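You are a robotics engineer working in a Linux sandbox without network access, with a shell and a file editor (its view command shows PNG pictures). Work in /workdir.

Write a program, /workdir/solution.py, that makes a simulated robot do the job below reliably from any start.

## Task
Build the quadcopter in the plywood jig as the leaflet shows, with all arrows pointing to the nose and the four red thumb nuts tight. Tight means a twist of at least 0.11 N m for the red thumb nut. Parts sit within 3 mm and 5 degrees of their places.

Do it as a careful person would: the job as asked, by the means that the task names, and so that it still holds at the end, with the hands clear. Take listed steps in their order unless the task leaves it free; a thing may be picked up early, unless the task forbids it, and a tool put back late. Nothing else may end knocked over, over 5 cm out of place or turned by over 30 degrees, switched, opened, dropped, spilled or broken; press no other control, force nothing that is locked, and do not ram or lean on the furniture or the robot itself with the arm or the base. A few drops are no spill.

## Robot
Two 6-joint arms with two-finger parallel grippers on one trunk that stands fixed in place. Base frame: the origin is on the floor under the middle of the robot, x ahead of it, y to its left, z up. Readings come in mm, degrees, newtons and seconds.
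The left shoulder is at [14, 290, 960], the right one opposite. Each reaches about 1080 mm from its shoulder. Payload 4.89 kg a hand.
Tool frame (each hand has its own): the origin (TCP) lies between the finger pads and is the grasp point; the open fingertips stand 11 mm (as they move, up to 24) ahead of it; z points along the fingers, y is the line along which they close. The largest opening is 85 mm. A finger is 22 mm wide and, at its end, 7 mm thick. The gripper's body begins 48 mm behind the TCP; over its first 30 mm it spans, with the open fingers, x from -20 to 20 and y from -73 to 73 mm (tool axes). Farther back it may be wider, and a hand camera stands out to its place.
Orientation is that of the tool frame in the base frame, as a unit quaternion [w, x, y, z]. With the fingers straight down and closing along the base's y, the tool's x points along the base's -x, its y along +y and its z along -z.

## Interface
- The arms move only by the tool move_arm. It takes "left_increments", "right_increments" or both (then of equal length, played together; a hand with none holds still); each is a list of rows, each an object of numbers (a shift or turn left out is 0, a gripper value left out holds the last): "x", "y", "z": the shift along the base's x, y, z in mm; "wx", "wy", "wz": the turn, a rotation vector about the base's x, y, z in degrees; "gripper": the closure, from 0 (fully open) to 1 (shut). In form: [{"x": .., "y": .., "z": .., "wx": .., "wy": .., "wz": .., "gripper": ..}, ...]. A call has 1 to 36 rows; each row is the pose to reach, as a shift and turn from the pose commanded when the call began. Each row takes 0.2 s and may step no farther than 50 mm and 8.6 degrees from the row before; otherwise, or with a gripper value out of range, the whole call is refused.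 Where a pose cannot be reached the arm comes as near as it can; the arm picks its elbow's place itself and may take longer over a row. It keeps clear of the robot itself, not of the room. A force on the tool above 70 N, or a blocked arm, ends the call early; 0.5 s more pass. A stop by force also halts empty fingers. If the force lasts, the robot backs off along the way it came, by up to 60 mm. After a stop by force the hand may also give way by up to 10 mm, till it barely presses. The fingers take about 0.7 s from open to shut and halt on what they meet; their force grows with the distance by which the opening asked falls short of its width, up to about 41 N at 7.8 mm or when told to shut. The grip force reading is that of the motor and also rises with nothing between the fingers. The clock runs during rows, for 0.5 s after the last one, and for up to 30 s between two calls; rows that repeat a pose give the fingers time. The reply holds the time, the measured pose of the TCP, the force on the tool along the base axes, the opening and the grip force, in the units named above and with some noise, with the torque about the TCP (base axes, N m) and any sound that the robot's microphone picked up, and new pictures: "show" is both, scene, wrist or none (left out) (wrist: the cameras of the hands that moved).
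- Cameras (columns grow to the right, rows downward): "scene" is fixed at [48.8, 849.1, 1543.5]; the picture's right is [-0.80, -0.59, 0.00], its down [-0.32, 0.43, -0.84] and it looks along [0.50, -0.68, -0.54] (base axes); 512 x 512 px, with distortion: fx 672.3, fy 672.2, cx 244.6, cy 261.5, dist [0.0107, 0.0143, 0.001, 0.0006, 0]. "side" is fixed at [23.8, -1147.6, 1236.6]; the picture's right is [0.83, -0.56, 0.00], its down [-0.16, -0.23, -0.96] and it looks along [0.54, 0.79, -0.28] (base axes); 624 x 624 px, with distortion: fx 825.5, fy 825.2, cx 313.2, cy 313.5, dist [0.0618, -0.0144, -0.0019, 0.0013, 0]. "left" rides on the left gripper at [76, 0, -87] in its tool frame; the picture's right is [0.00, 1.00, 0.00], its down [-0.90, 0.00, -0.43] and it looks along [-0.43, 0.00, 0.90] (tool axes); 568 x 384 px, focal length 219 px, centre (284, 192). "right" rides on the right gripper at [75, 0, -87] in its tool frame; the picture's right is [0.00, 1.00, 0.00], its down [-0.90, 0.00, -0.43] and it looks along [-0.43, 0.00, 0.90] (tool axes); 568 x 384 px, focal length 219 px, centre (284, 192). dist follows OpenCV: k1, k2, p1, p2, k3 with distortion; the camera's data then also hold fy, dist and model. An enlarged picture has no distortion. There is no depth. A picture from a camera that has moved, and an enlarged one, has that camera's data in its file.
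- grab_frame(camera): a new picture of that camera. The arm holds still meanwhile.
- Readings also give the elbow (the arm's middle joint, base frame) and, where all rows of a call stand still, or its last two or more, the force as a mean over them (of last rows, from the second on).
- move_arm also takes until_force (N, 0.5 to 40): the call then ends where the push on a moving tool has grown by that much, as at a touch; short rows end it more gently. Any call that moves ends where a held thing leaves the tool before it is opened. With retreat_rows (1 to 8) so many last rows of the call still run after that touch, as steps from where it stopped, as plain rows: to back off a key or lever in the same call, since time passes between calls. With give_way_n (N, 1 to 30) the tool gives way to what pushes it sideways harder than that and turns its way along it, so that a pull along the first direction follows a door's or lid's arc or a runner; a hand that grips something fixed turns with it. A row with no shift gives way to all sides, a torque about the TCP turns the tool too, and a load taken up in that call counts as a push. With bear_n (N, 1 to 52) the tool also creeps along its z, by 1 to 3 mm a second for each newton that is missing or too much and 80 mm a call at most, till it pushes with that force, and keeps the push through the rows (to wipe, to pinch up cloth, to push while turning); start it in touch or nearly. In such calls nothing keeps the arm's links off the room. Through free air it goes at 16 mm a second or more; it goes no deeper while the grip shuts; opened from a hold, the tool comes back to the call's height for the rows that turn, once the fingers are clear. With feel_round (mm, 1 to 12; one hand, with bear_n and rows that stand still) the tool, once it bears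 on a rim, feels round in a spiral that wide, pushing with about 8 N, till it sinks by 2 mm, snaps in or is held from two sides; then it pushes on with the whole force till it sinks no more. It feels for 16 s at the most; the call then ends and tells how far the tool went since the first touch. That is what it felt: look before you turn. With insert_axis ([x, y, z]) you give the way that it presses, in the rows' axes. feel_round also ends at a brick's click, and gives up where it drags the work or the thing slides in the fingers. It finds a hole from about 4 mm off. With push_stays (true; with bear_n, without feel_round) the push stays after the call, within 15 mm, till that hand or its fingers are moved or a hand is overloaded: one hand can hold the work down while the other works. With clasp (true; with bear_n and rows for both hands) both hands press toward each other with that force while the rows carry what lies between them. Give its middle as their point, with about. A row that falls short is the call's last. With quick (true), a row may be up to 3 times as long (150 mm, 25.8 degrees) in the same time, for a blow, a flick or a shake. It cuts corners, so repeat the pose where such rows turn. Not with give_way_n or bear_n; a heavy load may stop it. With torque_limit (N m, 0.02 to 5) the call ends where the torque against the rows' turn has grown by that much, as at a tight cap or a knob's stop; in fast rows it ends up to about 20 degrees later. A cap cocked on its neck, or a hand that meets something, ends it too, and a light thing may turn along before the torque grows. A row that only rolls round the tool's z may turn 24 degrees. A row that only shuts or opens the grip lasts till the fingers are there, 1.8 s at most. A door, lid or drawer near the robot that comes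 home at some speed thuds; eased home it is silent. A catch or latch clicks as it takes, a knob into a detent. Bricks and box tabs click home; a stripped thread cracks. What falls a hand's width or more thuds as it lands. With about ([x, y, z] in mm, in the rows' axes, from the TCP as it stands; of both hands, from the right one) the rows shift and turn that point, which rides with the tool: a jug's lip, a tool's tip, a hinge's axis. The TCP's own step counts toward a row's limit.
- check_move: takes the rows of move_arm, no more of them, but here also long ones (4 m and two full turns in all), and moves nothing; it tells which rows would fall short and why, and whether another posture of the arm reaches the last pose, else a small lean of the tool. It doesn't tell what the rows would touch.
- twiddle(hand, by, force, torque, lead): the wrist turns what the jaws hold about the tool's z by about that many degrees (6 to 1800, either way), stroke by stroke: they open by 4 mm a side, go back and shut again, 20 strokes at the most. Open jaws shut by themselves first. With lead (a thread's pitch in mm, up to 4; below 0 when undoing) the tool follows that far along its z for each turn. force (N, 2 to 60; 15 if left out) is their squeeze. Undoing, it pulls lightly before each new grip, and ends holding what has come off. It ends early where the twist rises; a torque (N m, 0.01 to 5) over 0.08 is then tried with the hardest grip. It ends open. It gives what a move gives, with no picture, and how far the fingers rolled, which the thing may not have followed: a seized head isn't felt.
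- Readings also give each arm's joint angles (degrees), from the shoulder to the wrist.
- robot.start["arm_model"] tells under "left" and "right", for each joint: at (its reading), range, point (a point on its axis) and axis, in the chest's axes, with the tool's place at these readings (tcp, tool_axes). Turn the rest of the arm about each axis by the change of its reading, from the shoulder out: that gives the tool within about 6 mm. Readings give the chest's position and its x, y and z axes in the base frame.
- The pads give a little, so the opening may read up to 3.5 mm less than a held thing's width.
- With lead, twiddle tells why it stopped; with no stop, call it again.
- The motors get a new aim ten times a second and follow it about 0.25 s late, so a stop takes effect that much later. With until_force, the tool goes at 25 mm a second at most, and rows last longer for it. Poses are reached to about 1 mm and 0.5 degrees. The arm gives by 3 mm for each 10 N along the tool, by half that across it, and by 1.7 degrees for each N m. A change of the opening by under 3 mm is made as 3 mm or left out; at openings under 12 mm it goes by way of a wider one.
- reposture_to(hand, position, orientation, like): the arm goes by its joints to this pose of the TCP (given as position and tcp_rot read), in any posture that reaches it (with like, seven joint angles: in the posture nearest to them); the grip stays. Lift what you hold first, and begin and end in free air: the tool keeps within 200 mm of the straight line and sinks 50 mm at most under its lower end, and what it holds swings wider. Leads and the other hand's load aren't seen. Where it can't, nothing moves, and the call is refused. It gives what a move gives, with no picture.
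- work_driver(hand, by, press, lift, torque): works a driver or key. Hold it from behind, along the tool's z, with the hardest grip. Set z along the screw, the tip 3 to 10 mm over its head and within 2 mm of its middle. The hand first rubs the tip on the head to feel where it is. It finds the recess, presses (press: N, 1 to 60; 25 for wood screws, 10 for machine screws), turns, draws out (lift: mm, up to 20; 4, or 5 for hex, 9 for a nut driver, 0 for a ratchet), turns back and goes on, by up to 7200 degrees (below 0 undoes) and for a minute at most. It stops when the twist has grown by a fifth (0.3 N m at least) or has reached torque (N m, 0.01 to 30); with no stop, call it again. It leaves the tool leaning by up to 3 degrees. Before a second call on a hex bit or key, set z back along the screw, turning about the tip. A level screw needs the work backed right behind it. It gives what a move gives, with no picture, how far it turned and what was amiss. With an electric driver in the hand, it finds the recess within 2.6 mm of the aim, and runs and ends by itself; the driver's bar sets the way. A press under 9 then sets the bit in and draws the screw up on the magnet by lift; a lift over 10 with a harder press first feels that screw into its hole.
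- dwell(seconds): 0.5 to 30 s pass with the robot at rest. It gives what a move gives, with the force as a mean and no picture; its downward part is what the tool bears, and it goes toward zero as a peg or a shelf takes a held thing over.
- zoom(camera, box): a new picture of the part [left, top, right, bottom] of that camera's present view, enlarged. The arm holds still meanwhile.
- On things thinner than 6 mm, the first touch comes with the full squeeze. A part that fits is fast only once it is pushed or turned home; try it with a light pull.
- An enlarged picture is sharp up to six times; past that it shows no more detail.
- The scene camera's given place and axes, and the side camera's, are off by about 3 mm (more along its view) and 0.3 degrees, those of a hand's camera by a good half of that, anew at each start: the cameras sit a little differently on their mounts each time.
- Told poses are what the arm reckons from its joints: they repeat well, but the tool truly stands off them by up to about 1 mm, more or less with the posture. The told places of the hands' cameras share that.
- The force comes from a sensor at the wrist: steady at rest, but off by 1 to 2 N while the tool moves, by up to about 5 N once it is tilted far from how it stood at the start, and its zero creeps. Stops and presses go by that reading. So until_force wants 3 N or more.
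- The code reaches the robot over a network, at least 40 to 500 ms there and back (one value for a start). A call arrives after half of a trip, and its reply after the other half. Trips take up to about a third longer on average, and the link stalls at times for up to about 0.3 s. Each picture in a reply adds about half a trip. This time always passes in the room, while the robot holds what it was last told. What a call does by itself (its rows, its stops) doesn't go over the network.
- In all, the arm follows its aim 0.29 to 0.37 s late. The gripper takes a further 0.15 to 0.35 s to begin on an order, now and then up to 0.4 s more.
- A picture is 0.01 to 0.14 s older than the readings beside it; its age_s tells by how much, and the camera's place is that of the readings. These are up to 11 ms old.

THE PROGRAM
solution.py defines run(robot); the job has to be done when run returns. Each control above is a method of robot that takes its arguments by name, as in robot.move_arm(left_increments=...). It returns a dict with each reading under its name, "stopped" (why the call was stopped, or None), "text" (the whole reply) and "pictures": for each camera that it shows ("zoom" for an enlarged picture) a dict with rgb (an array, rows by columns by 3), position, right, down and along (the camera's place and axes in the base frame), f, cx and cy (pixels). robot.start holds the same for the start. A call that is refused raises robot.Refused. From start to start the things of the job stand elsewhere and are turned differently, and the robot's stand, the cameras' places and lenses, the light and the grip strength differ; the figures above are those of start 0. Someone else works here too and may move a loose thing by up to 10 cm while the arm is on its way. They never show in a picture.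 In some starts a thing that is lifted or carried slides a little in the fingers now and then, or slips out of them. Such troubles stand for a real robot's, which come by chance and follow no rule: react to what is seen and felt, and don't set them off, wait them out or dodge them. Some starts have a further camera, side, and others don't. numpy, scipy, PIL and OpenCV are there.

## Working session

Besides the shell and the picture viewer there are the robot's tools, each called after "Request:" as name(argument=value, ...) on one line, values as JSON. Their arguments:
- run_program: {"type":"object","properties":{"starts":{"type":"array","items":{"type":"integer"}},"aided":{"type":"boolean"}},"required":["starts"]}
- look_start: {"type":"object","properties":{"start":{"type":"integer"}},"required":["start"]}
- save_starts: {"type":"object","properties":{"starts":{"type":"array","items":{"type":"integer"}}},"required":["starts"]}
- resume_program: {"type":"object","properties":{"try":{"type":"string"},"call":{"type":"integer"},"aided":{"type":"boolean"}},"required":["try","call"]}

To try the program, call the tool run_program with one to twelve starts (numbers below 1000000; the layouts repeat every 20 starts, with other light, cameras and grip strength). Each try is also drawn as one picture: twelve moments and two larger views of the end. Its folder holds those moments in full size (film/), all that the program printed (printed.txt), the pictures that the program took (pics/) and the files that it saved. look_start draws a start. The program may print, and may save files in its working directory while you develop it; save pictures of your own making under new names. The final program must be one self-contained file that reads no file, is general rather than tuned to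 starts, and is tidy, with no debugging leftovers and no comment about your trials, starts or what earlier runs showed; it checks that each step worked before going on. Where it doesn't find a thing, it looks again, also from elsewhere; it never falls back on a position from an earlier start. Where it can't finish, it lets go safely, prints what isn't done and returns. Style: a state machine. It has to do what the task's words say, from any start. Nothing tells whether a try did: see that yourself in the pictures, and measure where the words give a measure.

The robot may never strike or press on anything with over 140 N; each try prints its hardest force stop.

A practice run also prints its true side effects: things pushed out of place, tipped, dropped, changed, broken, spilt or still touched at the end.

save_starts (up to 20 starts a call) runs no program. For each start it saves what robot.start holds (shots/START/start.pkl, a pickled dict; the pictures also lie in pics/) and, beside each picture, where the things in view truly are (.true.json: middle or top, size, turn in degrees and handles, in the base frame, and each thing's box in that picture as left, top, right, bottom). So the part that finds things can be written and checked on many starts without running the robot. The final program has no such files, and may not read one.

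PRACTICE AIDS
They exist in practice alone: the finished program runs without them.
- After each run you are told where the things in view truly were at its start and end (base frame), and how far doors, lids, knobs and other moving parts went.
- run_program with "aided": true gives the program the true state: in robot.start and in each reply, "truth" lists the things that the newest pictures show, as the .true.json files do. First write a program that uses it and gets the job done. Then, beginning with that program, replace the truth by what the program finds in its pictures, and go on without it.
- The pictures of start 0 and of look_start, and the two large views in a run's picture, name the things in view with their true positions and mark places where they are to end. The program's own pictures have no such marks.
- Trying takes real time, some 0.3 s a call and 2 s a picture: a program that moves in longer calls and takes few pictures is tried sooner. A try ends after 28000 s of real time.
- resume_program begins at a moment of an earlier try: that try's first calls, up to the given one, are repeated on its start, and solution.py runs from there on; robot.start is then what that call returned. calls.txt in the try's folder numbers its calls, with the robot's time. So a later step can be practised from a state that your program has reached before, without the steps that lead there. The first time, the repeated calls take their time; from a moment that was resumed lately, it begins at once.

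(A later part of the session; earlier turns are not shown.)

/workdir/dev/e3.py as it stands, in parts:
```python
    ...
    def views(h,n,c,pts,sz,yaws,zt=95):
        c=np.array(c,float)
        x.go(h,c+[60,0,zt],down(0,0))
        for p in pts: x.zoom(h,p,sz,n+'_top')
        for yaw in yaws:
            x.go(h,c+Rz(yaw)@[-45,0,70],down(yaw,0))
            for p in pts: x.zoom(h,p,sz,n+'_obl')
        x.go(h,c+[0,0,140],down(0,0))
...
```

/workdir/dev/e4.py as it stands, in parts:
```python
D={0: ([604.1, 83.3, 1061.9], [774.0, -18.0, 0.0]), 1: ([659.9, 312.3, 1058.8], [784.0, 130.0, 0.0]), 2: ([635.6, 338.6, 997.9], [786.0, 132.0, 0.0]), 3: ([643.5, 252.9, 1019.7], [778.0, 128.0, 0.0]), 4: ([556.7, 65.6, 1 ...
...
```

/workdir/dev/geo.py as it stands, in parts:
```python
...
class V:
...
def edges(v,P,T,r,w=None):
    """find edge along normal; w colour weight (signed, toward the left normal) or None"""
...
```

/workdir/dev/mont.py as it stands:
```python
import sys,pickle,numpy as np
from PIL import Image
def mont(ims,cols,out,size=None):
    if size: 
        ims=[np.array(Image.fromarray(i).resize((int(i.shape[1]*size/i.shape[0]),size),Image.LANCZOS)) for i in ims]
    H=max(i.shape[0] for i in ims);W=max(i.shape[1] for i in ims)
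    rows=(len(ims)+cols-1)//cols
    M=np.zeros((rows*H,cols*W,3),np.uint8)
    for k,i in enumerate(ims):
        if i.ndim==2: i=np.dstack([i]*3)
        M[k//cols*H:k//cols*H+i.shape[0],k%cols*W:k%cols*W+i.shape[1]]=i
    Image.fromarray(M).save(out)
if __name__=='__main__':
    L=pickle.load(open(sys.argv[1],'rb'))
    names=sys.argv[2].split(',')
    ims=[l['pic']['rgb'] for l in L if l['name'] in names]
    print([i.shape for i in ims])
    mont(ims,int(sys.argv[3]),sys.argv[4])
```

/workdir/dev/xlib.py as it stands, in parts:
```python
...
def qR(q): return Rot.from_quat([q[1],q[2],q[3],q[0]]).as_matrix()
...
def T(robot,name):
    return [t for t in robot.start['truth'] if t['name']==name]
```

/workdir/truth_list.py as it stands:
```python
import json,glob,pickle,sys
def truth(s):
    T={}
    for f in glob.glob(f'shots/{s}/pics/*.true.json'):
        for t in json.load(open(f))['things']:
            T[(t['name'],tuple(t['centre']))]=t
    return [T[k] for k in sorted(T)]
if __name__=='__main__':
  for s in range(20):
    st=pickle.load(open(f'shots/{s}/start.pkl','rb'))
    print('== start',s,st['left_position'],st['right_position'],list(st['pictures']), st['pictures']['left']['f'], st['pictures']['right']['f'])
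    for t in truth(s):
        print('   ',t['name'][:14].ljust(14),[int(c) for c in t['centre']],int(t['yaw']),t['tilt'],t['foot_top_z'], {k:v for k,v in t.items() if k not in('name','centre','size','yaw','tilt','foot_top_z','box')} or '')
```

View /workdir/runs/009_start15/film.png

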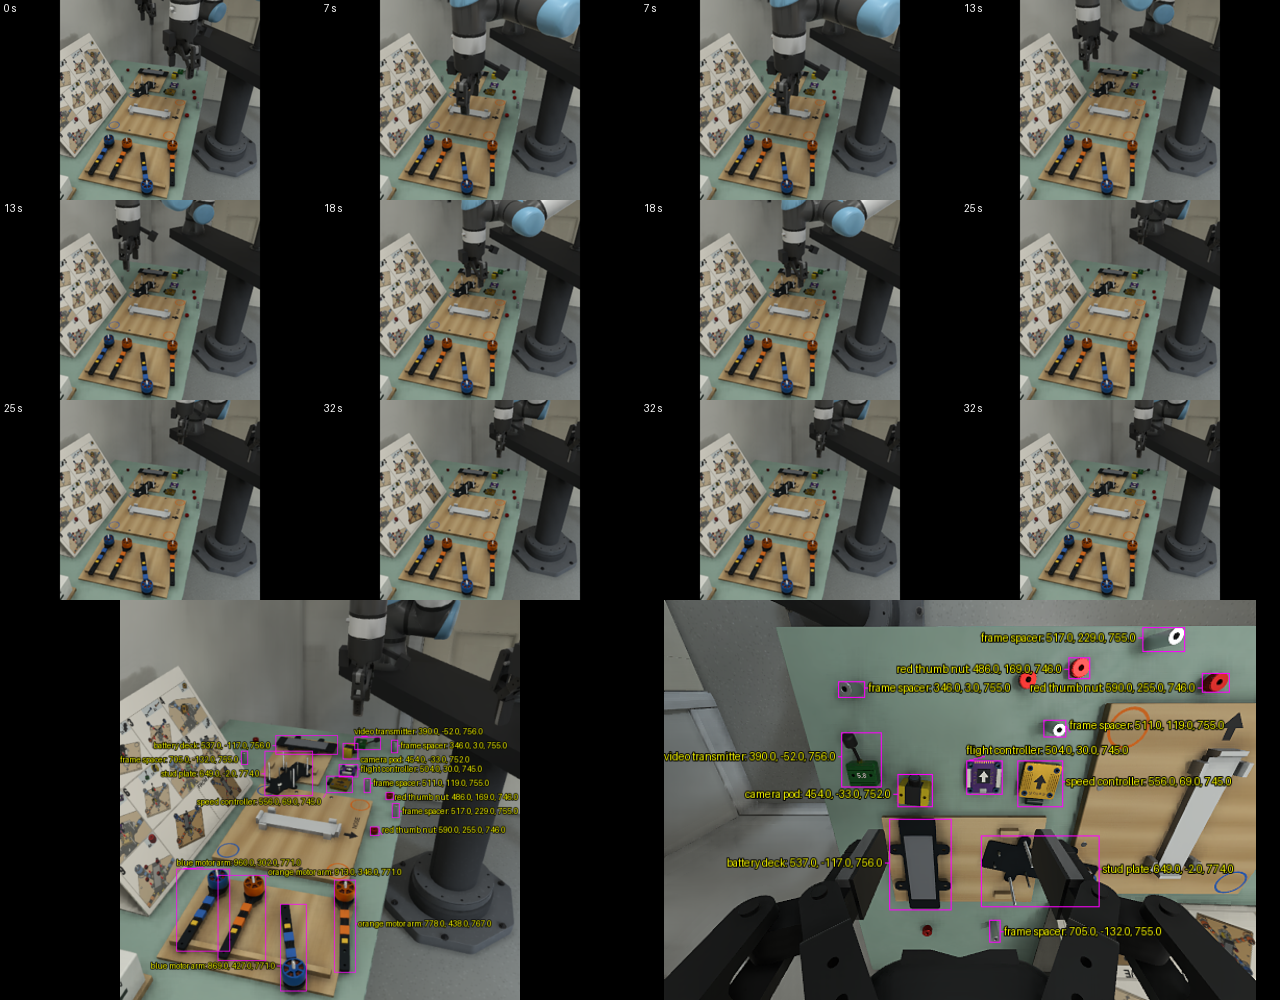

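```bash
cd /workdir; cat runs/009_start15/calls.txt | cut -c1-260 | head -20; ls runs/009_start15 runs/009_start15/film
```

```text
1 2.2 s move_arm
2 4.8 s move_arm
3 5.0 s grab_frame
4 7.5 s move_arm
5 7.6 s zoom
6 7.9 s zoom
7 9.5 s move_arm
8 9.7 s zoom
9 9.9 s zoom
10 12.9 s move_arm
11 13.1 s zoom
12 13.4 s zoom
13 15.1 s move_arm
14 15.2 s zoom
15 15.5 s zoom
16 17.8 s move_arm
17 18.0 s zoom
18 18.2 s zoom
19 21.1 s move_arm
20 24.6 s move_arm
runs/009_start15:
calls.txt
film
film.png
log.pkl
pics
printed.txt
solution.py

runs/009_start15/film:
00_0s.png
01_7s.png
02_7s.png
03_13s.png
04_13s.png
05_18s.png
06_18s.png
07_25s.png
08_25s.png
09_32s.png
10_32s.png
11_32s.png
```

```bash
mkdir -p /workdir/src; cd /workdir; cat > src/10_geometry.py <<'E'
"""Build the quadcopter in its jig.

Lengths are in mm and angles in degrees.  A pose is a 4x4 matrix.  Each part has its own
frame: origin on its underside, x toward the nose (for an arm: toward the motor), z up.
"""
import itertools
from collections import namedtuple

import cv2
import numpy as np
from scipy.spatial.transform import Rotation

# ---------------------------------------------------------------- poses

UP = np.array([0.0, 0.0, 1.0])


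def shift(x=0.0, y=0.0, z=0.0):
    pose = np.eye(4)
    pose[:3, 3] = x, y, z
    return pose


def turn(x=0.0, y=0.0, z=0.0):
    """The pose that turns by the rotation vector (x, y, z)."""
    pose = np.eye(4)
    pose[:3, :3] = Rotation.from_rotvec([x, y, z], degrees=True).as_matrix()
    return pose


def level_pose(x, y, z, yaw):
    return shift(x, y, z) @ turn(z=yaw)


def inverse(pose):
    return np.linalg.inv(pose)


def apply(pose, points):
    return np.asarray(points, float) @ pose[:3, :3].T + pose[:3, 3]


def place(pose):
    return pose[:3, 3]


def rotation_vector(pose):
    return Rotation.from_matrix(pose[:3, :3]).as_rotvec(degrees=True)


def nudged(pose, step):
    """The pose shifted by step[:3] and turned about its own origin by step[3:]."""
    result = turn(*step[3:]) @ pose
    result[:3, 3] = place(pose) + step[:3]
    return result


def difference(pose, origin):
    """The step for which nudged(origin, step) is pose."""
    return np.r_[place(pose) - place(origin), rotation_vector(pose @ inverse(origin))]


def heading(pose):
    return np.degrees(np.arctan2(pose[1, 0], pose[0, 0]))


def lean(pose):
    """The angle between the pose's z and the vertical."""
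    return np.degrees(np.arccos(np.clip(pose[2, 2], -1, 1)))


def wrap(angle):
    return (angle + 180) % 360 - 180


def unit(vectors):
    vectors = np.asarray(vectors, float)
    return vectors / np.maximum(np.linalg.norm(vectors, axis=-1, keepdims=True), 1e-9)


def norm(vector):
    return float(np.linalg.norm(vector))

E
cat > dev/t10.py <<'E'
from geo import *
for s in (0,4,5):
  L=pickle.load(open(f'runs/008_start{s}/log.pkl','rb'))
  last=None
  for l in L:
    v=V(l)
    if last is not None and np.allclose(last,l['pos'],atol=1): continue
    last=l['pos']
    d=v.tcp-np.array(l['pos']); 
    dr=Rot.from_matrix(v.R@qR(l['rot']).T).as_rotvec(degrees=True)
    print(s,l['hand'][0],l['name'][:4],np.array(l['pos']).round(0),'yaw',round(np.degrees(np.arctan2(-v.R[1,0],-v.R[0,0])),2),'d',d,'tool',v.R.T@d,'dr',dr,'tilt',v.R[:2,2]*57.3)
  break
E
python dev/t10.py
```

```text
0 l firs [ 600.  250. 1060.] yaw -0.03 d [-0.2   0.06  0.3 ] tool [ 0.2   0.06 -0.3 ] dr [ 0.11 -0.   -0.03] tilt [ 0.   -0.01]
0 l surv [709. 201. 973.] yaw -0.05 d [-0.16 -0.2   0.05] tool [ 0.16 -0.2  -0.05] dr [ 0.04 -0.08 -0.05] tilt [-0.04  0.04]
0 l surv [849. 202. 973.] yaw -0.03 d [-0.54 -0.39  0.17] tool [ 0.54 -0.39 -0.17] dr [ 0.03 -0.09 -0.03] tilt [-0.03  0.03]
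0 l surv [848.  12. 973.] yaw -0.06 d [-0.27 -0.09 -0.3 ] tool [ 0.27 -0.09  0.3 ] dr [-0.01  0.08 -0.06] tilt [ 0.15 -0.01]
0 l surv [710. -17. 973.] yaw -0.05 d [-0.56 -0.45 -0.01] tool [ 0.56 -0.45  0.01] dr [ 0.01  0.12 -0.05] tilt [0.22 0.01]
0 l grip [760. -17. 904.] yaw -0.06 d [-0.32 -0.12  0.15] tool [ 0.32 -0.12 -0.15] dr [ 0.03  0.04 -0.06] tilt [0.19 0.03]
0 l he [700.  63. 925.] yaw 0.01 d [-0.15 -0.21  0.01] tool [ 0.15 -0.21 -0.01] dr [ 0.1   0.07 -0.11] tilt [ 0.16 -0.01]
0 l he [699. -97. 925.] yaw -0.04 d [-0.34 -0.62 -0.07] tool [ 0.34 -0.62  0.07] dr [ 0.02  0.06 -0.04] tilt [0.17 0.02]
0 l he [700. -17. 975.] yaw -0.03 d [-0.38 -0.29 -0.11] tool [ 0.38 -0.29  0.11] dr [ 0.09  0.09 -0.03] tilt [ 0.14 -0.03]
0 l touc [774.  58. 776.] yaw -0.05 d [-0.16 -0.36  0.16] tool [ 0.16 -0.36 -0.16] dr [ 0.06 -0.01 -0.05] tilt [-0.11  0.06]
0 r surv [ 710. -298.  973.] yaw -0.08 d [-0.83 -0.46 -0.62] tool [ 0.83 -0.46  0.62] dr [ 0.03  0.02 -0.08] tilt [-0.02  0.03]
0 r surv [ 849. -298.  972.] yaw -0.07 d [-0.64 -0.74 -0.43] tool [ 0.63 -0.74  0.43] dr [ 0.03  0.02 -0.07] tilt [-0.02  0.03]
0 r surv [ 949. -318.  996.] yaw -0.06 d [-1.12 -0.41 -0.41] tool [ 1.19 -0.41  0.11] dr [ 0.09 -0.12 -0.07] tilt [14.89 -0.15]
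0 r grip [758. -18. 905.] yaw -0.25 d [-0.59 -0.56 -0.32] tool [ 0.59 -0.56  0.32] dr [ 0.04  0.09 -0.02] tilt [0.14 0.04]
0 r he [699.  62. 925.] yaw -0.27 d [-0.81 -0.68 -0.45] tool [ 0.81 -0.68  0.45] dr [ 0.09  0.04 -0.04] tilt [ 0.19 -0.02]
0 r he [699. -98. 925.] yaw -0.3 d [-0.93 -0.71 -0.46] tool [ 0.93 -0.71  0.46] dr [-0.01  0.05  0.04] tilt [ 0.18 -0.01]
0 r he [699. -18. 975.] yaw -0.29 d [-1.04 -0.85 -0.37] tool [ 1.04 -0.85  0.37] dr [0.07 0.06 0.06] tilt [ 0.17 -0.05]
0 r touc [774.  57. 776.] yaw 0.0 d [-0.54 -0.65 -0.26] tool [ 0.54 -0.65  0.26] dr [0.08 0.01 0.  ] tilt [ 0.11 -0.03]
```

```bash
cd /workdir; cat > src/20_shapes.py <<'E'
# ---------------------------------------------------------------- shapes

COLOUR = {name: np.array(rgb, float) for name, rgb in {
    "black": (25, 26, 30), "grey": (95, 95, 102), "white": (200, 200, 200),
    "ground": (140, 140, 110), "wood": (165, 130, 85), "orange": (205, 95, 30),
    "blue": (35, 80, 165), "yellow": (200, 165, 30), "gold": (175, 130, 35),
    "purple": (75, 35, 115), "green": (25, 100, 45), "red": (165, 25, 25)}.items()}

Edges = namedtuple("Edges", "points tangents walls contrast")


def arc(x, y, radius, start=0, end=360):
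    angles = np.radians(np.linspace(start, end, max(4, int(abs(end - start) / 12))))
    return [(x + radius * np.cos(a), y + radius * np.sin(a)) for a in angles]


def rectangle(x0, x1, y0, y1):
    return [(x1, y0), (x1, y1), (x0, y1), (x0, y0), (x1, y0)]


def mirrored(left_half):
    """A closed outline from its left half, which runs from the nose to the tail."""
    return left_half + [(x, -y) for x, y in reversed(left_half)] + left_half[:1]


def corners(x, y):
    return [(x, y), (-x, y), (-x, -y), (x, -y)]


def outline(path, z, inner, outer, wall=0.0, step=1.5):
    """Edge samples along a path at height z with the colour `inner` to its left.

    `wall` is how far the inner colour runs down the side, for silhouettes.
    """
    path = np.array(path, float)
    legs = np.diff(path, axis=0)
    lengths = np.linalg.norm(legs, axis=1)
    path, legs, lengths = path[:-1][lengths > 1e-6], legs[lengths > 1e-6], lengths[lengths > 1e-6]
    ends = np.cumsum(lengths)
    count = max(int(round(ends[-1] / step)), 2 if len(legs) == 1 else 12)
    along = (np.arange(count) + 0.5) * ends[-1] / count
    leg = np.searchsorted(ends, along)
    tangents = unit(legs[leg])
    points = path[leg] + tangents * (along - ends[leg] + lengths[leg])[:, None]
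    return Edges(np.c_[points, np.full(count, z)], np.c_[tangents, np.zeros(count)],
                 np.full(count, float(wall)), np.tile(unit(COLOUR[inner] - COLOUR[outer]), (count, 1)))


def hole(x, y, radius, z, around, within, wall=0.0):
    return outline(arc(x, y, radius, 360, 0), z, around, within, wall, step=1.0)


def joined(pieces):
    return Edges(*(np.concatenate(column) for column in zip(*pieces)))


def block(x0, x1, y0, y1, z0, z1):
    return [[x0, y0, z0], [x1, y1, z1]]


def column(x, y, radius, z0, z1):
    return block(x - radius, x + radius, y - radius, y + radius, z0, z1)


def hidden(eye, points, bodies):
    """Which points a body hides from the eye.  A body is (pose, blocks)."""
    result = np.zeros(len(points), bool)
    for pose, blocks in bodies:
        local = inverse(pose)
        start = apply(local, eye)
        rays = apply(local, points) - start
        rays[np.abs(rays) < 1e-9] = 1e-9
        crossings = (np.asarray(blocks)[:, :, None, :] - start) / rays
        enter, leave = crossings.min(1).max(2), crossings.max(1).min(2)
        short_of_point = 1 - 0.5 / np.linalg.norm(rays, axis=1)
        result |= ((enter < leave) & (enter < short_of_point) & (leave > 0)).any(0)
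    return result

E
cat > src/40_vision.py <<'E'
# ---------------------------------------------------------------- pictures

CAMERA = shift(75.0, 0.0, -87.2) @ turn(y=-25.46) @ turn(z=90)
PICTURE_SIZE = np.array([568, 384])
FOCAL = 219.4

Fit = namedtuple("Fit", "pose support count")


class View:
    """A hand camera's picture.  `mount` is the camera's true pose in the tool frame."""

    def __init__(self, picture, mount=CAMERA, opening=85.0):
        u, _, vt = np.linalg.svd(np.array([picture["right"], picture["down"], picture["along"]]).T)
        told = shift(*picture["position"])
        told[:3, :3] = u @ vt
        self.tool = told @ inverse(CAMERA)
        self.camera = self.tool @ mount
        self.fingers = (self.tool, gripper_blocks(opening, margin=1.5))
        self.focal = picture["f"]
        self.centre = np.array([picture["cx"], picture["cy"]]) - 0.5
        self.rgb = np.asarray(picture["rgb"])
        self.smooth = cv2.GaussianBlur(self.rgb.astype(np.float32), (0, 0), 0.8)

    @property
    def eye(self):
        return place(self.camera)

    def depth(self, points):
        return np.maximum((points - self.eye) @ self.camera[:3, 2], 1e-3)

    def project(self, points):
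        local = (points - self.eye) @ self.camera[:3, :2]
        return self.centre + self.focal * local / self.depth(points)[..., None]

    def rays(self, pixels):
        flat = (np.asarray(pixels, float) - self.centre) / self.focal
        return flat @ self.camera[:3, :2].T + self.camera[:3, 2]

    def on_level(self, pixels, z):
        rays = self.rays(pixels)
        return self.eye + rays * ((z - self.eye[2]) / np.minimum(rays[..., 2:], -1e-3))

    def contains(self, pixels, margin=0):
        size = np.array(self.rgb.shape[1::-1])
        return ((pixels >= margin) & (pixels <= size - 1 - margin)).all(-1)

    def sees(self, points, bodies=(), margin=2):
        seen = self.contains(self.project(points), margin)
        if seen.any():
            seen[seen] = ~hidden(self.eye, points[seen], [self.fingers, *bodies])
        return seen


def sample(image, pixels):
    pixels = np.clip(pixels, -10, 5000).astype(np.float32)
    return cv2.remap(image, pixels[..., 0], pixels[..., 1], cv2.INTER_LINEAR, borderMode=cv2.BORDER_REPLICATE)


def match_edges(view, edges, pose, reach, bodies):
    """Look across each visible edge sample, up to `reach` mm, for its step in colour.

    Gives the samples (part frame), the unit normals of the planes through the eye and the
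    steps found, and a weight for each: 0 where there was no step.
    """
    eye = apply(inverse(pose), view.eye)
    outward = np.cross(edges.tangents, UP)
    wall_shows = ((eye - edges.points) * outward).sum(1) > 0
    local = edges.points - np.outer(edges.walls * wall_shows, UP)
    points = apply(pose, local)
    seen = view.sees(points, bodies, margin=4)
    if not seen.any():
        return np.zeros((0, 3)), np.zeros((0, 3)), np.zeros(0)
    local, points = local[seen], points[seen]
    pixels = view.project(points)
    along = unit(view.project(points + 0.05 * edges.tangents[seen] @ pose[:3, :3].T) - pixels)
    across = np.c_[along[:, 1], -along[:, 0]]
    scale = view.focal / np.median(view.depth(points))
    span = max(reach * scale, 2.0)
    offsets = np.arange(-span - 1.5, span + 1.6, 0.5)
    lines = pixels[:, None] + offsets[:, None] * across[:, None]
    side = along[:, None] * min(0.3 * scale, 2.0)
    profile = sum(sample(view.smooth, lines + k * side) for k in (-1, 0, 1)) / 3
    level = (profile * edges.contrast[seen, None]).sum(2)
    slope, offsets = (level[:, 4:] - level[:, :-4]) / 2, offsets[2:-2]
    before, here, after = slope[:, :-2], slope[:, 1:-1], slope[:, 2:]
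    peaks = np.where((here >= before) & (here > after), np.maximum(here, 0), 0)
    best = np.argmax(np.sqrt(peaks) * np.exp(-0.5 * (offsets[1:-1] / span) ** 2), axis=1)
    row = np.arange(len(best))
    a, b, c = before[row, best], here[row, best], after[row, best]
    found = pixels + across * (offsets[1 + best] + 0.25 * (a - c) / np.minimum(a - 2 * b + c, -1e-6))[:, None]
    normals = unit(np.cross(view.rays(found), view.rays(found + along)))
    return local, normals, np.clip((peaks[row, best] - 2.0) / 6.0, 0, 1)


def fit_edges(edges, pose, views, bodies=(), spread=(5, 5, 2, 8, 8, 8), reaches=(3, 2, 1, 0.6, 0.4), expected=None):
    """Refine a pose so that the edges lie on those in the views.

    `spread` is how far the pose may be expected to lie from `expected` (base axes).
    The fit's support is the share of the visible samples that found their edge.
    """
    expected = pose if expected is None else expected
    stiffness = np.diag(1 / np.array(spread, float) ** 2)
    for reach in reaches:
        matches = [match_edges(view, edges, pose, reach, bodies) for view in views]
        local, normals, weights = (np.concatenate(column) for column in zip(*matches))
        if len(local) < 8:
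            return Fit(pose, 0.0, len(local))
        eyes = np.concatenate([np.tile(view.eye, (len(match[0]), 1)) for view, match in zip(views, matches)])
        for _ in range(4):
            points = apply(pose, local)
            errors = ((points - eyes) * normals).sum(1)
            slopes = np.c_[normals, np.radians(np.cross(points - place(pose), normals))]
            trust = weights / (1 + (errors / (0.3 * reach)) ** 2) ** 2 / 0.4 ** 2
            step = np.linalg.solve(slopes.T @ (slopes * trust[:, None]) + stiffness,
                                   -slopes.T @ (trust * errors) - stiffness @ difference(pose, expected))
            pose = nudged(pose, step)
    return Fit(pose, float(np.mean((weights > 0.2) & (np.abs(errors) < 0.4))), len(local))

E
cat > src/30_models.py <<'E'
# ---------------------------------------------------------------- the gripper


def fingertip_lead(opening):
    """How far the fingertips stand ahead of the TCP."""
    return np.sqrt(57.5 ** 2 - (opening / 2 - 5.5) ** 2) - 33.1


def gripper_blocks(opening, margin=0.0):
    """The fingers, their linkage and the palm in the tool frame."""
    tip, inner = fingertip_lead(opening), opening / 2
    blocks = [block(-38, 38, -38, 38, -150, -62)]
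    for x, near, far, z0, z1 in ((11, inner, inner + 8, tip - 38, tip),
                                 (11, inner + 6, inner + 14, tip - 38, tip - 17),
                                 (13.5, inner + 2, inner + 27, tip - 58, tip - 36),
                                 (20, min(inner + 1, 12), max(inner + 32, 60), -90, tip - 44)):
        blocks += [block(-x, x, near, far, z0, z1), block(-x, x, -far, -near, z0, z1)]
    return np.array(blocks, float) + np.array([[-margin], [margin]])


JIG_EDGES = joined(
    [outline(arc(x, y, 20.85), 0, "orange" if x > 0 else "blue", "wood", step=3) for x, y in corners(106.07, 106.07)]
    + [outline(arc(x, y, 17.97), 0, "wood", "orange" if x > 0 else "blue", step=3) for x, y in corners(106.07, 106.07)]
    + [outline(mirrored([(121, 0), (106.5, 11.6), (106.5, 4), (90, 4)]), 0, "black", "wood")])
E
cat > dev/core.py <<'E'
import glob,pickle,sys,time
sys.path.insert(0,'/workdir/dev'); sys.path.insert(0,'/workdir')
for _f in sorted(glob.glob('/workdir/src/*.py')): exec(compile(open(_f).read(),_f,'exec'))
np.set_printoptions(precision=2, suppress=True, linewidth=170)
from mont import mont
from truth_list import truth
def log(s):
    return pickle.load(open(glob.glob(f'/workdir/runs/00[89]_start{s}/log.pkl')[0],'rb'))
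def mount_from(c): 
    m=turn(*c[3:])@CAMERA; m[:3,3]=place(CAMERA)+c[:3]; return m
def draw(view,edges,pose,bodies=(),im=None,reach=0.4,k=1):
    im=cv2.resize((255*(view.rgb/255.)**0.75).astype(np.uint8),None,fx=k,fy=k,interpolation=cv2.INTER_CUBIC) if im is None else im
    l,n,w=match_edges(view,edges,pose,reach,bodies)
    if len(l):
        P=apply(pose,l); e=abs(((P-view.eye)*n).sum(1))
        for p,ok in zip((view.project(P)+.5)*k-.5,(w>.2)&(e<.25)):
            cv2.circle(im,(int(p[0]*16),int(p[1]*16)),14,(0,255,0) if ok else (255,0,255),-1,cv2.LINE_AA,4)
    return im
JIGS={0:(774,-18,180),1:(785,130,180),2:(784,130,180),3:(778,128,180),4:(778,-18,180),5:(780,30,180),6:(715,176,135),7:(828,130,180),8:(788,-12,180),9:(778,80,180),10:(778,78,180),11:(778,132,180),12:(832,-16,180),13:(778,84,180),14:(776,82,180),15:(712,179,135),16:(776,32,180),17:(772,28,180),18:(780,86,180),19:(824,88,180)}
E
cat > dev/t11.py <<'E'
from core import *
from scipy.optimize import least_squares
print(CAMERA[:3,:3].T)
out={}
for s in (0,4,5,8,16,17):
  L=log(s)
  for h in('left','right'):
    LL=[l for l in L if l['name']=='he' and l['hand']==h]
    T=[l for l in L if l['name']=='touch' and l['hand']==h][0]
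    tv=View(T['pic']); ztouch=tv.tool[2,3]-fingertip_lead(T['width'])
    vs=[View(l['pic']) for l in LL]
    x=np.r_[JIGS[s][:2],752,180,np.zeros(6)]
    def setup(x):
        for v in vs: v.camera=v.tool@mount_from(x[4:10])
        return level_pose(*x[:4])
    for r in (6,4,3,2,1,.6,.4,.4):
        J=setup(x); obs=[]
        for v in vs:
            l,n,w=match_edges(v,JIG_EDGES,J,r,()); obs.append((l,n@v.camera[:3,:3],w))
        def res(x,sep=False):
            J=setup(x)
            o=[((apply(J,l)-v.eye)*(n@v.camera[:3,:3].T)).sum(1)[w>.3] for v,(l,n,w) in zip(vs,obs)]
            return o if sep else np.r_[np.concatenate(o),x[4:10]*[.01,.01,.01,.1,.1,.1],(x[2]-ztouch)*10]
        x=least_squares(res,x,loss='cauchy',f_scale=r*.3).x
    print(s,h[0],'jig',x[:4],'cal',x[4:],'med',np.median(abs(np.concatenate(res(x,True)))).round(3),'F',T['force'])
    J=setup(x)
    d=np.array([difference(fit_edges(JIG_EDGES,J,vs[i:i+2],spread=(5,5,.01,.001,.001,5),reaches=(1,.6,.4)).pose,J)[[0,1,5]] for i in range(0,16,2)])
    print('     ',d.T.round(2).tolist())
    out[s,h]=x
pickle.dump(out,open('dev/cal8.pkl','wb'))
E
python dev/t11.py
```

```text
[[ 0.    1.    0.  ]
 [-0.9   0.   -0.43]
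 [-0.43  0.    0.9 ]]
0 l jig [785.15 -19.94 751.93 180.  ] cal [-2.84  0.21  1.24 -0.03 -0.17  0.1 ] med 0.116 F [-0.2, 0.1, 0.1]
      [[-0.06, 0.09, 0.07, 0.13, -0.19, -0.02, -0.03, -0.03], [0.29, -0.06, -0.03, -0.02, -0.16, 0.19, -0.18, -0.07], [0.02, 0.01, 0.02, -0.01, -0.02, 0.0, -0.01, -0.02]]
0 r jig [784.1  -20.78 751.63 179.95] cal [ 0.96 -1.18  0.95 -0.01 -0.05  0.07] med 0.113 F [0.0, -0.2, 0.6]
      [[-0.09, 0.13, -0.1, 0.03, 0.02, 0.03, -0.08, -0.05], [0.13, 0.07, -0.28, -0.06, 0.02, 0.11, -0.18, -0.08], [0.01, 0.03, -0.01, -0.02, -0.03, -0.02, 0.03, 0.03]]
4 l jig [785.8  -19.85 752.4  180.03] cal [-1.35 -0.39  0.83  0.08 -0.04 -0.02] med 0.104 F [0.2, -0.2, 0.2]
      [[-0.09, 0.35, -0.13, 0.0, -0.09, 0.06, 0.05, -0.03], [0.06, -0.04, -0.21, -0.0, -0.03, 0.16, -0.05, -0.08], [-0.0, 0.0, -0.02, -0.02, -0.0, -0.01, -0.01, 0.01]]
4 r jig [785.16 -20.57 752.6  180.12] cal [-1.58  1.36 -1.09 -0.16 -0.29  0.  ] med 0.1 F [-0.1, -0.1, 0.6]
      [[0.15, 0.02, 0.1, -0.11, -0.14, -0.0, 0.11, -0.05], [-0.12, -0.03, -0.11, -0.2, 0.02, 0.1, -0.05, 0.01], [-0.04, -0.01, -0.03, -0.03, 0.0, -0.01, 0.01, -0.02]]
5 l jig [785.25  29.89 752.52 180.03] cal [ 1.5   1.16 -0.99 -0.14  0.07  0.12] med 0.114 F [0.3, 0.4, -0.2]
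      [[0.16, 0.0, 0.04, -0.18, 0.01, 0.02, -0.05, -0.02], [0.04, 0.09, -0.06, 0.08, -0.03, 0.18, -0.21, -0.04], [0.01, 0.02, 0.01, 0.02, -0.02, 0.0, 0.0, -0.0]]
5 r jig [783.26  29.09 751.41 179.89] cal [ 0.56 -0.57  1.06  0.02 -0.37  0.11] med 0.135 F [-0.4, 0.3, 0.3]
      [[-0.09, 0.01, 0.14, 0.13, -0.14, -0.15, -0.02, -0.08], [-0.04, 0.07, 0.11, -0.17, -0.15, -0.52, 0.02, 0.1], [-0.05, 0.0, 0.07, -0.01, -0.04, -0.03, -0.01, -0.0]]
8 l jig [785.21 -20.11 751.81 179.97] cal [-0.67  0.53 -0.55  0.18 -0.22  0.24] med 0.137 F [0.1, 0.0, 0.9]
      [[-0.19, 0.07, 0.21, 0.21, -0.15, -0.02, 0.14, -0.13], [-0.01, 0.1, -0.17, -0.2, -0.13, 0.11, 0.23, -0.04], [-0.02, 0.01, -0.02, -0.02, -0.03, 0.01, -0.0, 0.0]]
8 r jig [784.4  -20.91 751.48 179.98] cal [ 0.3  -0.82  0.32  0.01  0.11  0.05] med 0.108 F [0.3, 0.4, 1.2]
      [[0.18, -0.18, 0.02, 0.02, 0.1, -0.02, -0.04, -0.05], [-0.14, 0.17, 0.02, -0.07, 0.09, 0.13, -0.04, -0.16], [-0.01, -0.02, 0.0, -0.01, -0.01, -0.0, 0.01, 0.0]]
16 l jig [784.98  30.67 752.55 179.95] cal [-1.28  0.75  2.45 -0.06 -0.21  0.04] med 0.109 F [0.1, 0.8, 0.2]
      [[-0.14, 0.07, -0.09, 0.07, -0.03, 0.11, 0.12, -0.14], [-0.16, 0.12, -0.16, 0.02, 0.1, 0.12, -0.13, -0.03], [-0.01, 0.0, 0.0, -0.01, -0.02, -0.01, -0.0, -0.01]]
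16 r jig [785.96  29.57 696.28 179.93] cal [-1.17  1.03 57.44  0.06  0.28  0.29] med 0.108 F [-0.9, 0.2, 1.7]
      [[0.15, -0.05, 0.1, -0.08, -0.14, 0.0, 0.02, 0.01], [-0.02, -0.0, -0.14, 0.06, 0.1, 0.15, -0.09, -0.04], [-0.0, 0.0, -0.0, -0.01, -0.01, -0.02, -0.0, 0.02]]
17 l jig [784.94  30.6  752.35 179.97] cal [-1.74  0.28  2.1  -0.12  0.02 -0.11] med 0.124 F [0.2, -0.7, -0.1]
      [[0.09, -0.09, 0.17, -0.13, 0.04, 0.01, -0.12, 0.01], [0.28, 0.14, -0.04, -0.12, -0.07, -0.01, -0.26, 0.16], [0.01, 0.0, 0.01, 0.01, 0.0, 0.01, 0.01, 0.01]]
17 r jig [771.12  29.98 752.03 180.64] cal [ 2.23 -1.55  3.52  0.08 -0.54 -0.74] med 0.396 F [0.2, -0.4, 1.1]
      [[-0.24, 0.5, 0.06, 0.07, 0.31, 0.02, -0.74, -0.06], [-0.57, -0.01, 0.05, -0.3, -0.28, 0.3, -0.45, 0.25], [-0.39, -0.06, -0.03, -0.18, -0.18, 0.17, -0.22, 0.3]]
```

```bash
cd /workdir; sed -i 's/JIGS={.*/JIGS={0:(785,-20,180),1:(785,130,180),2:(785,130,180),3:(785,130,180),4:(785,-20,180),5:(785,30,180),6:(715,176,135),7:(835,130,180),8:(785,-20,180),9:(785,80,180),10:(785,80,180),11:(785,130,180),12:(835,-20,180),13:(785,80,180),14:(785,80,180),15:(712,179,135),16:(785,30,180),17:(785,30,180),18:(785,80,180),19:(835,80,180)}/' dev/core.py; sed -i "s/^    vs=\[View(l\['pic'\]) for l in LL\]/    print('ztouch',ztouch,T['width'],T['pos']); ztouch=ztouch if abs(ztouch-752)<2 else 751.9\n&/" dev/t11.py; python dev/t11.py | tail -12 | cut -c1-200
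cat > dev/t12.py <<'E'
from core import *
cal=pickle.load(open('dev/cal8.pkl','rb'))
ims=[]
for s,h in((0,'left'),(5,'right')):
    L=[l for l in log(s) if l['name']=='grip' and l['hand']==h]
    v=View(L[0]['pic'],mount_from(cal[s,h][4:]))
    im=cv2.resize((255*(v.rgb/255.)**0.5).astype(np.uint8),None,fx=3,fy=3,interpolation=cv2.INTER_CUBIC)
    t=fingertip_lead(85)
    for sy in(1,-1):
      for x in(-11,11):
        for y in(42.5,50):
          for z in(t,t-37.5):
            p=(v.project(apply(v.tool,[[x,sy*y,z]]))[0]+.5)*3-.5
            cv2.circle(im,(int(p[0]),int(p[1])),2,(255,0,0),-1)
    ims.append(im[100:])
mont(ims[:1],1,'v/a.png')
E
python dev/t12.py
```

```text
ztouch 752.5465383870285 17.2 [775.6, 107.2, 776.4]
16 l jig [784.98  30.67 752.55 179.95] cal [-1.28  0.75  2.45 -0.06 -0.21  0.04] med 0.109 F [0.1, 0.8, 0.2]
      [[-0.14, 0.07, -0.09, 0.07, -0.03, 0.11, 0.12, -0.14], [-0.16, 0.12, -0.16, 0.02, 0.1, 0.12, -0.13, -0.03], [-0.01, 0.0, 0.0, -0.01, -0.02, -0.01, -0.0, -0.01]]
ztouch 751.2861280317537 16.8 [776.7, 107.2, 776.3]
16 r jig [785.95  29.56 751.29 179.93] cal [-0.62  1.02  2.48  0.07  0.14  0.3 ] med 0.12 F [-0.9, 0.2, 1.7]
      [[0.31, 0.07, 0.13, -0.01, -0.12, -0.1, -0.06, 0.03], [-0.03, 0.12, -0.22, 0.02, 0.08, 0.12, -0.1, -0.06], [-0.01, -0.01, -0.0, -0.02, -0.03, -0.03, -0.01, 0.01]]
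ztouch 752.3516056775975 17.1 [772.3, 103.0, 776.2]
17 l jig [784.94  30.6  752.35 179.97] cal [-1.74  0.28  2.1  -0.12  0.02 -0.11] med 0.123 F [0.2, -0.7, -0.1]
      [[0.09, -0.09, 0.17, -0.13, 0.03, 0.01, -0.12, 0.01], [0.28, 0.15, -0.04, -0.12, -0.07, -0.02, -0.26, 0.16], [0.01, 0.0, 0.01, 0.01, 0.0, 0.01, 0.02, 0.01]]
ztouch 752.0315033252793 17.1 [771.6, 103.3, 776.5]
17 r jig [785.96  30.24 752.03 180.09] cal [ 1.1  -1.48 -2.01  0.    0.13 -0.03] med 0.108 F [0.2, -0.4, 1.1]
      [[-0.15, 0.05, 0.02, 0.08, -0.02, -0.05, 0.07, -0.01], [-0.07, -0.04, 0.11, 0.06, -0.1, 0.27, 0.0, -0.03], [0.02, -0.02, -0.01, 0.02, -0.01, -0.01, -0.0, -0.0]]
```

View /workdir/v/a.png

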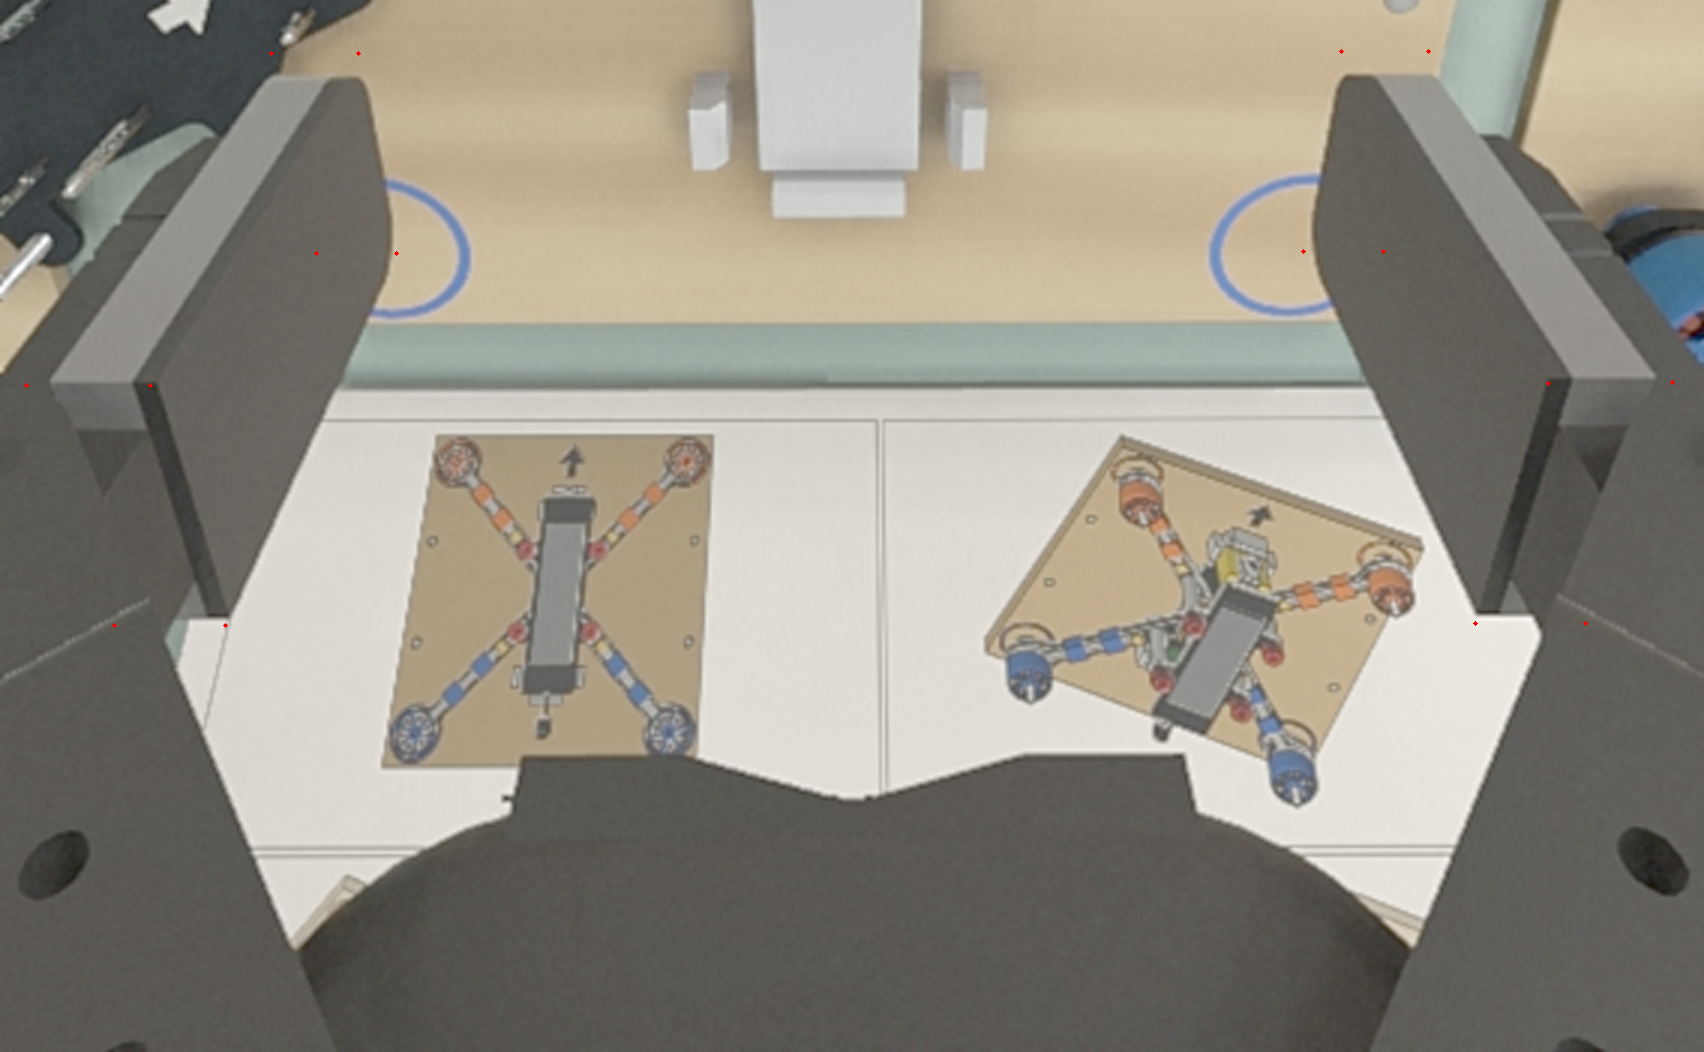

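```bash
cd /workdir; cat > dev/t13.py <<'E'
from core import *
from scipy.optimize import least_squares
cal=pickle.load(open('dev/cal8.pkl','rb'))
keys=list(cal)
def views(s,h,m):
    vs=[View(l['pic'],m) for l in log(s) if l['name']=='grip' and l['hand']==h]
    for v in vs: v.fingers=(shift(z=-1e4),[block(0,1,0,1,0,1)])
    return vs
VS={k:views(*k,mount_from(cal[k][4:])) for k in keys}
v=VS[0,'left'][0]
def bp(px,ax,val):
    p=(np.array([px[0],px[1]+100.])+.5)/3-.5
    Ti=inverse(v.tool); e=apply(Ti,v.eye); r=Ti[:3,:3]@v.rays(p)
    return e+r*(val-e[ax])/r[ax]
# left of picture (tool -y); dark side visually to the left of travel
S=[((238,596),(378,305),1,-42.5),((388,205),(370,105),1,-42.5),((345,76),(275,76),2,11),
   ((322,92),(146,366),0,11),((63,366),(258,92),0,11),((288,928),(185,687),0,-13.5),
   ((682,757),(530,757),0,-15),((838,796),(702,760),0,-15),((521,765),(514,803),0,-15),
   ((490,823),(420,850),0,-25),((400,862),(312,935),0,-15)]
S[3]=((146,366),(322,92),0,11); S[4]=((258,92),(63,366),0,11)
X0=np.array([[bp(a,ax,val),bp(b,ax,val)] for a,b,ax,val in S])
# contrast: +1 dark on left
sign=np.array([1,1,1,-1,-1,1,1,1,1,1,1])
def edges(X,use):
    P=[];T=[];C=[];I=[]
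    for i in use:
        a,b=X[i]
        for m in (1,-1):
            p,q=(a,b) if m>0 else (b*[1,-1,1],a*[1,-1,1])
            t=(np.arange(12)+.5)/12
            P.append(p+t[:,None]*(q-p));T.append(np.tile(unit(q-p),(12,1)));C.append(np.tile(-sign[i]*np.ones(3)/3**.5,(12,1)));I+=[i]*12
    return Edges(np.vstack(P),np.vstack(T),np.zeros(len(I)),np.vstack(C)),np.array(I)
X=X0.copy()
for it,r in enumerate((1,.6,.5)):
  for i in range(len(S)):
    E,_=edges(X,[i]); obs=[]
    for k in keys:
        for w_ in VS[k]:
            l,n,w=match_edges(w_,E,w_.tool,r,())
            if not len(l): continue
            Ti=inverse(w_.tool); e=apply(Ti,w_.eye); n=n@w_.tool[:3,:3]
            m=np.sign(l[:,1]*X[i,0,1]); lm=l*np.c_[np.ones(len(l)),m,np.ones(len(l))]
            t=(lm-X[i,0])@(X[i,1]-X[i,0])/norm(X[i,1]-X[i,0])**2
            obs.append((t[w>.3],m[w>.3],n[w>.3],e))
    def res(x,pr=True):
        x=x.reshape(2,3);o=[]
        for t,m,n,e in obs:
            P=(x[0]+t[:,None]*(x[1]-x[0]))*np.c_[np.ones(len(t)),m,np.ones(len(t))]
            o.append(((P-e)*n).sum(1))
        o=np.concatenate(o)
        return np.r_[o,(x-X0[i]).ravel()*(.3 if i<5 else .03)] if pr else o
    X[i]=least_squares(res,X[i].ravel(),loss='cauchy',f_scale=.15).x.reshape(2,3)
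    if it==2: print(i,X[i].round(2).tolist(),len(res(X[i],False)),np.median(abs(res(X[i],False))).round(3))
pickle.dump(X,open('dev/gripX.pkl','wb'))
for use in([0,1,2,3,4,5,6,7,8,9,10],[0,1,2,3,6,7,8]):
  E,_=edges(X,use);D=[]
  for k in keys:
    vs=views(*k,CAMERA); f=fit_edges(E,vs[0].tool,vs,spread=(3,3,3,.4,.4,.4),reaches=(3,2,1,.6,.4,.3))
    m=inverse(f.pose)@vs[0].camera; gt=mount_from(cal[k][4:])
    d=difference(m,gt); dd=place(m@inverse(gt)@shift(z=20))-[0,0,20]
    D.append(np.r_[d,dd,f.support])
  print(np.array(D)); print('rms',np.sqrt((np.array(D)**2).mean(0)))
mont([draw(v,E,v.tool,k=2)],1,'v/a.png')
E
python dev/t13.py
```

```text
Traceback (most recent call last):
  File "/workdir/dev/t13.py", line 52, in <module>
    X[i]=least_squares(res,X[i].ravel(),loss='cauchy',f_scale=.15).x.reshape(2,3)
         ~~~~~~~~~~~~~^^^^^^^^^^^^^^^^^^^^^^^^^^^^^^^^^^^^^^^^^^^^
  File "/workdir/dev/t13.py", line 50, in res
    o=np.concatenate(o)
ValueError: need at least one array to concatenate
```

```bash
cd /workdir; sed -i 's/^X=X0.copy()/X=X0.copy(); print(X0.reshape(-1,6))/' dev/t13.py; python dev/t13.py 2>&1 | head -14
```

```text
[[-10.89 -42.5  -24.46 -11.9  -42.5    5.06]
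 [ -5.45 -42.5   11.03   5.41 -42.5   11.28]
 [  8.64 -44.07  11.     8.65 -50.18  11.  ]
 [ 11.   -43.51 -25.01  11.   -43.5    5.02]
 [ 11.   -48.78   5.03  11.   -48.65 -25.  ]
 [-13.5  -32.19 -43.46 -13.5  -44.58 -29.24]
 [-15.   -10.92 -32.98 -15.   -20.8  -32.96]
 [-15.    -0.77 -35.41 -15.    -9.6  -33.17]
 [-15.   -21.27 -33.47 -15.   -21.18 -35.8 ]
 [-25.   -25.   -31.37 -25.   -29.34 -33.09]
 [-15.   -27.32 -39.2  -15.   -31.23 -43.07]]
Traceback (most recent call last):
  File "/workdir/dev/t13.py", line 52, in <module>
    X[i]=least_squares(res,X[i].ravel(),loss='cauchy',f_scale=.15).x.reshape(2,3)
```

```bash
cd /workdir; sed -i 's/^X=X0.copy(); print(X0.reshape(-1,6))/X=X0.copy()/; s/    if it==2: print(i,/    if it!=1: print(i,/' dev/t13.py; python dev/t13.py 2>&1 | head -14 | cut -c1-150
```

```text
0 [[-10.89, -42.76, -24.63], [-11.88, -43.2, 4.92]] 288 0.153
1 [[-5.41, -42.45, 11.01], [5.45, -42.54, 11.24]] 279 0.102
2 [[8.79, -44.07, 11.23], [8.8, -50.18, 11.25]] 270 0.11
3 [[10.86, -44.27, -25.16], [10.85, -44.27, 4.88]] 268 0.141
4 [[10.9, -49.41, 4.91], [10.66, -49.56, -25.16]] 237 0.157
5 [[-13.45, 41.61, -128.19], [-13.24, 41.51, -128.09]] 232 0.003
6 [[6.33, -10.89, -45.67], [6.37, -20.76, -45.69]] 528 0.096
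7 [[-14.75, 365.08, -128.41], [-14.8, 364.87, -128.32]] 528 0.004
8 [[-14.98, -17.68, -130.29], [-14.98, -17.68, -130.1]] 558 0.005
9 [[-24.78, -283.46, -133.87], [-24.84, -284.67, -134.31]] 477 0.004
10 [[-14.81, -118.28, -129.47], [-14.76, -118.45, -129.67]] 272 0.003
Traceback (most recent call last):
  File "/workdir/dev/t13.py", line 52, in <module>
    X[i]=least_squares(res,X[i].ravel(),loss='cauchy',f_scale=.15).x.reshape(2,3)
```

```bash
cd /workdir; sed -i 's/o.append(((P-e)\*n).sum(1))/o.append((unit(P-e)*n).sum(1)*norm(X0[i].mean(0)-e))/; s/(.3 if i<5 else .03)/(.3 if i<5 else .06)/; s/if it!=1: print/if it==2: print/' dev/t13.py; python dev/t13.py 2>&1 | cut -c1-150
```

```text
Traceback (most recent call last):
  File "/workdir/dev/t13.py", line 52, in <module>
    X[i]=least_squares(res,X[i].ravel(),loss='cauchy',f_scale=.15).x.reshape(2,3)
         ~~~~~~~~~~~~~^^^^^^^^^^^^^^^^^^^^^^^^^^^^^^^^^^^^^^^^^^^^
  File "/workdir/dev/t13.py", line 50, in res
    o=np.concatenate(o)
ValueError: need at least one array to concatenate
```

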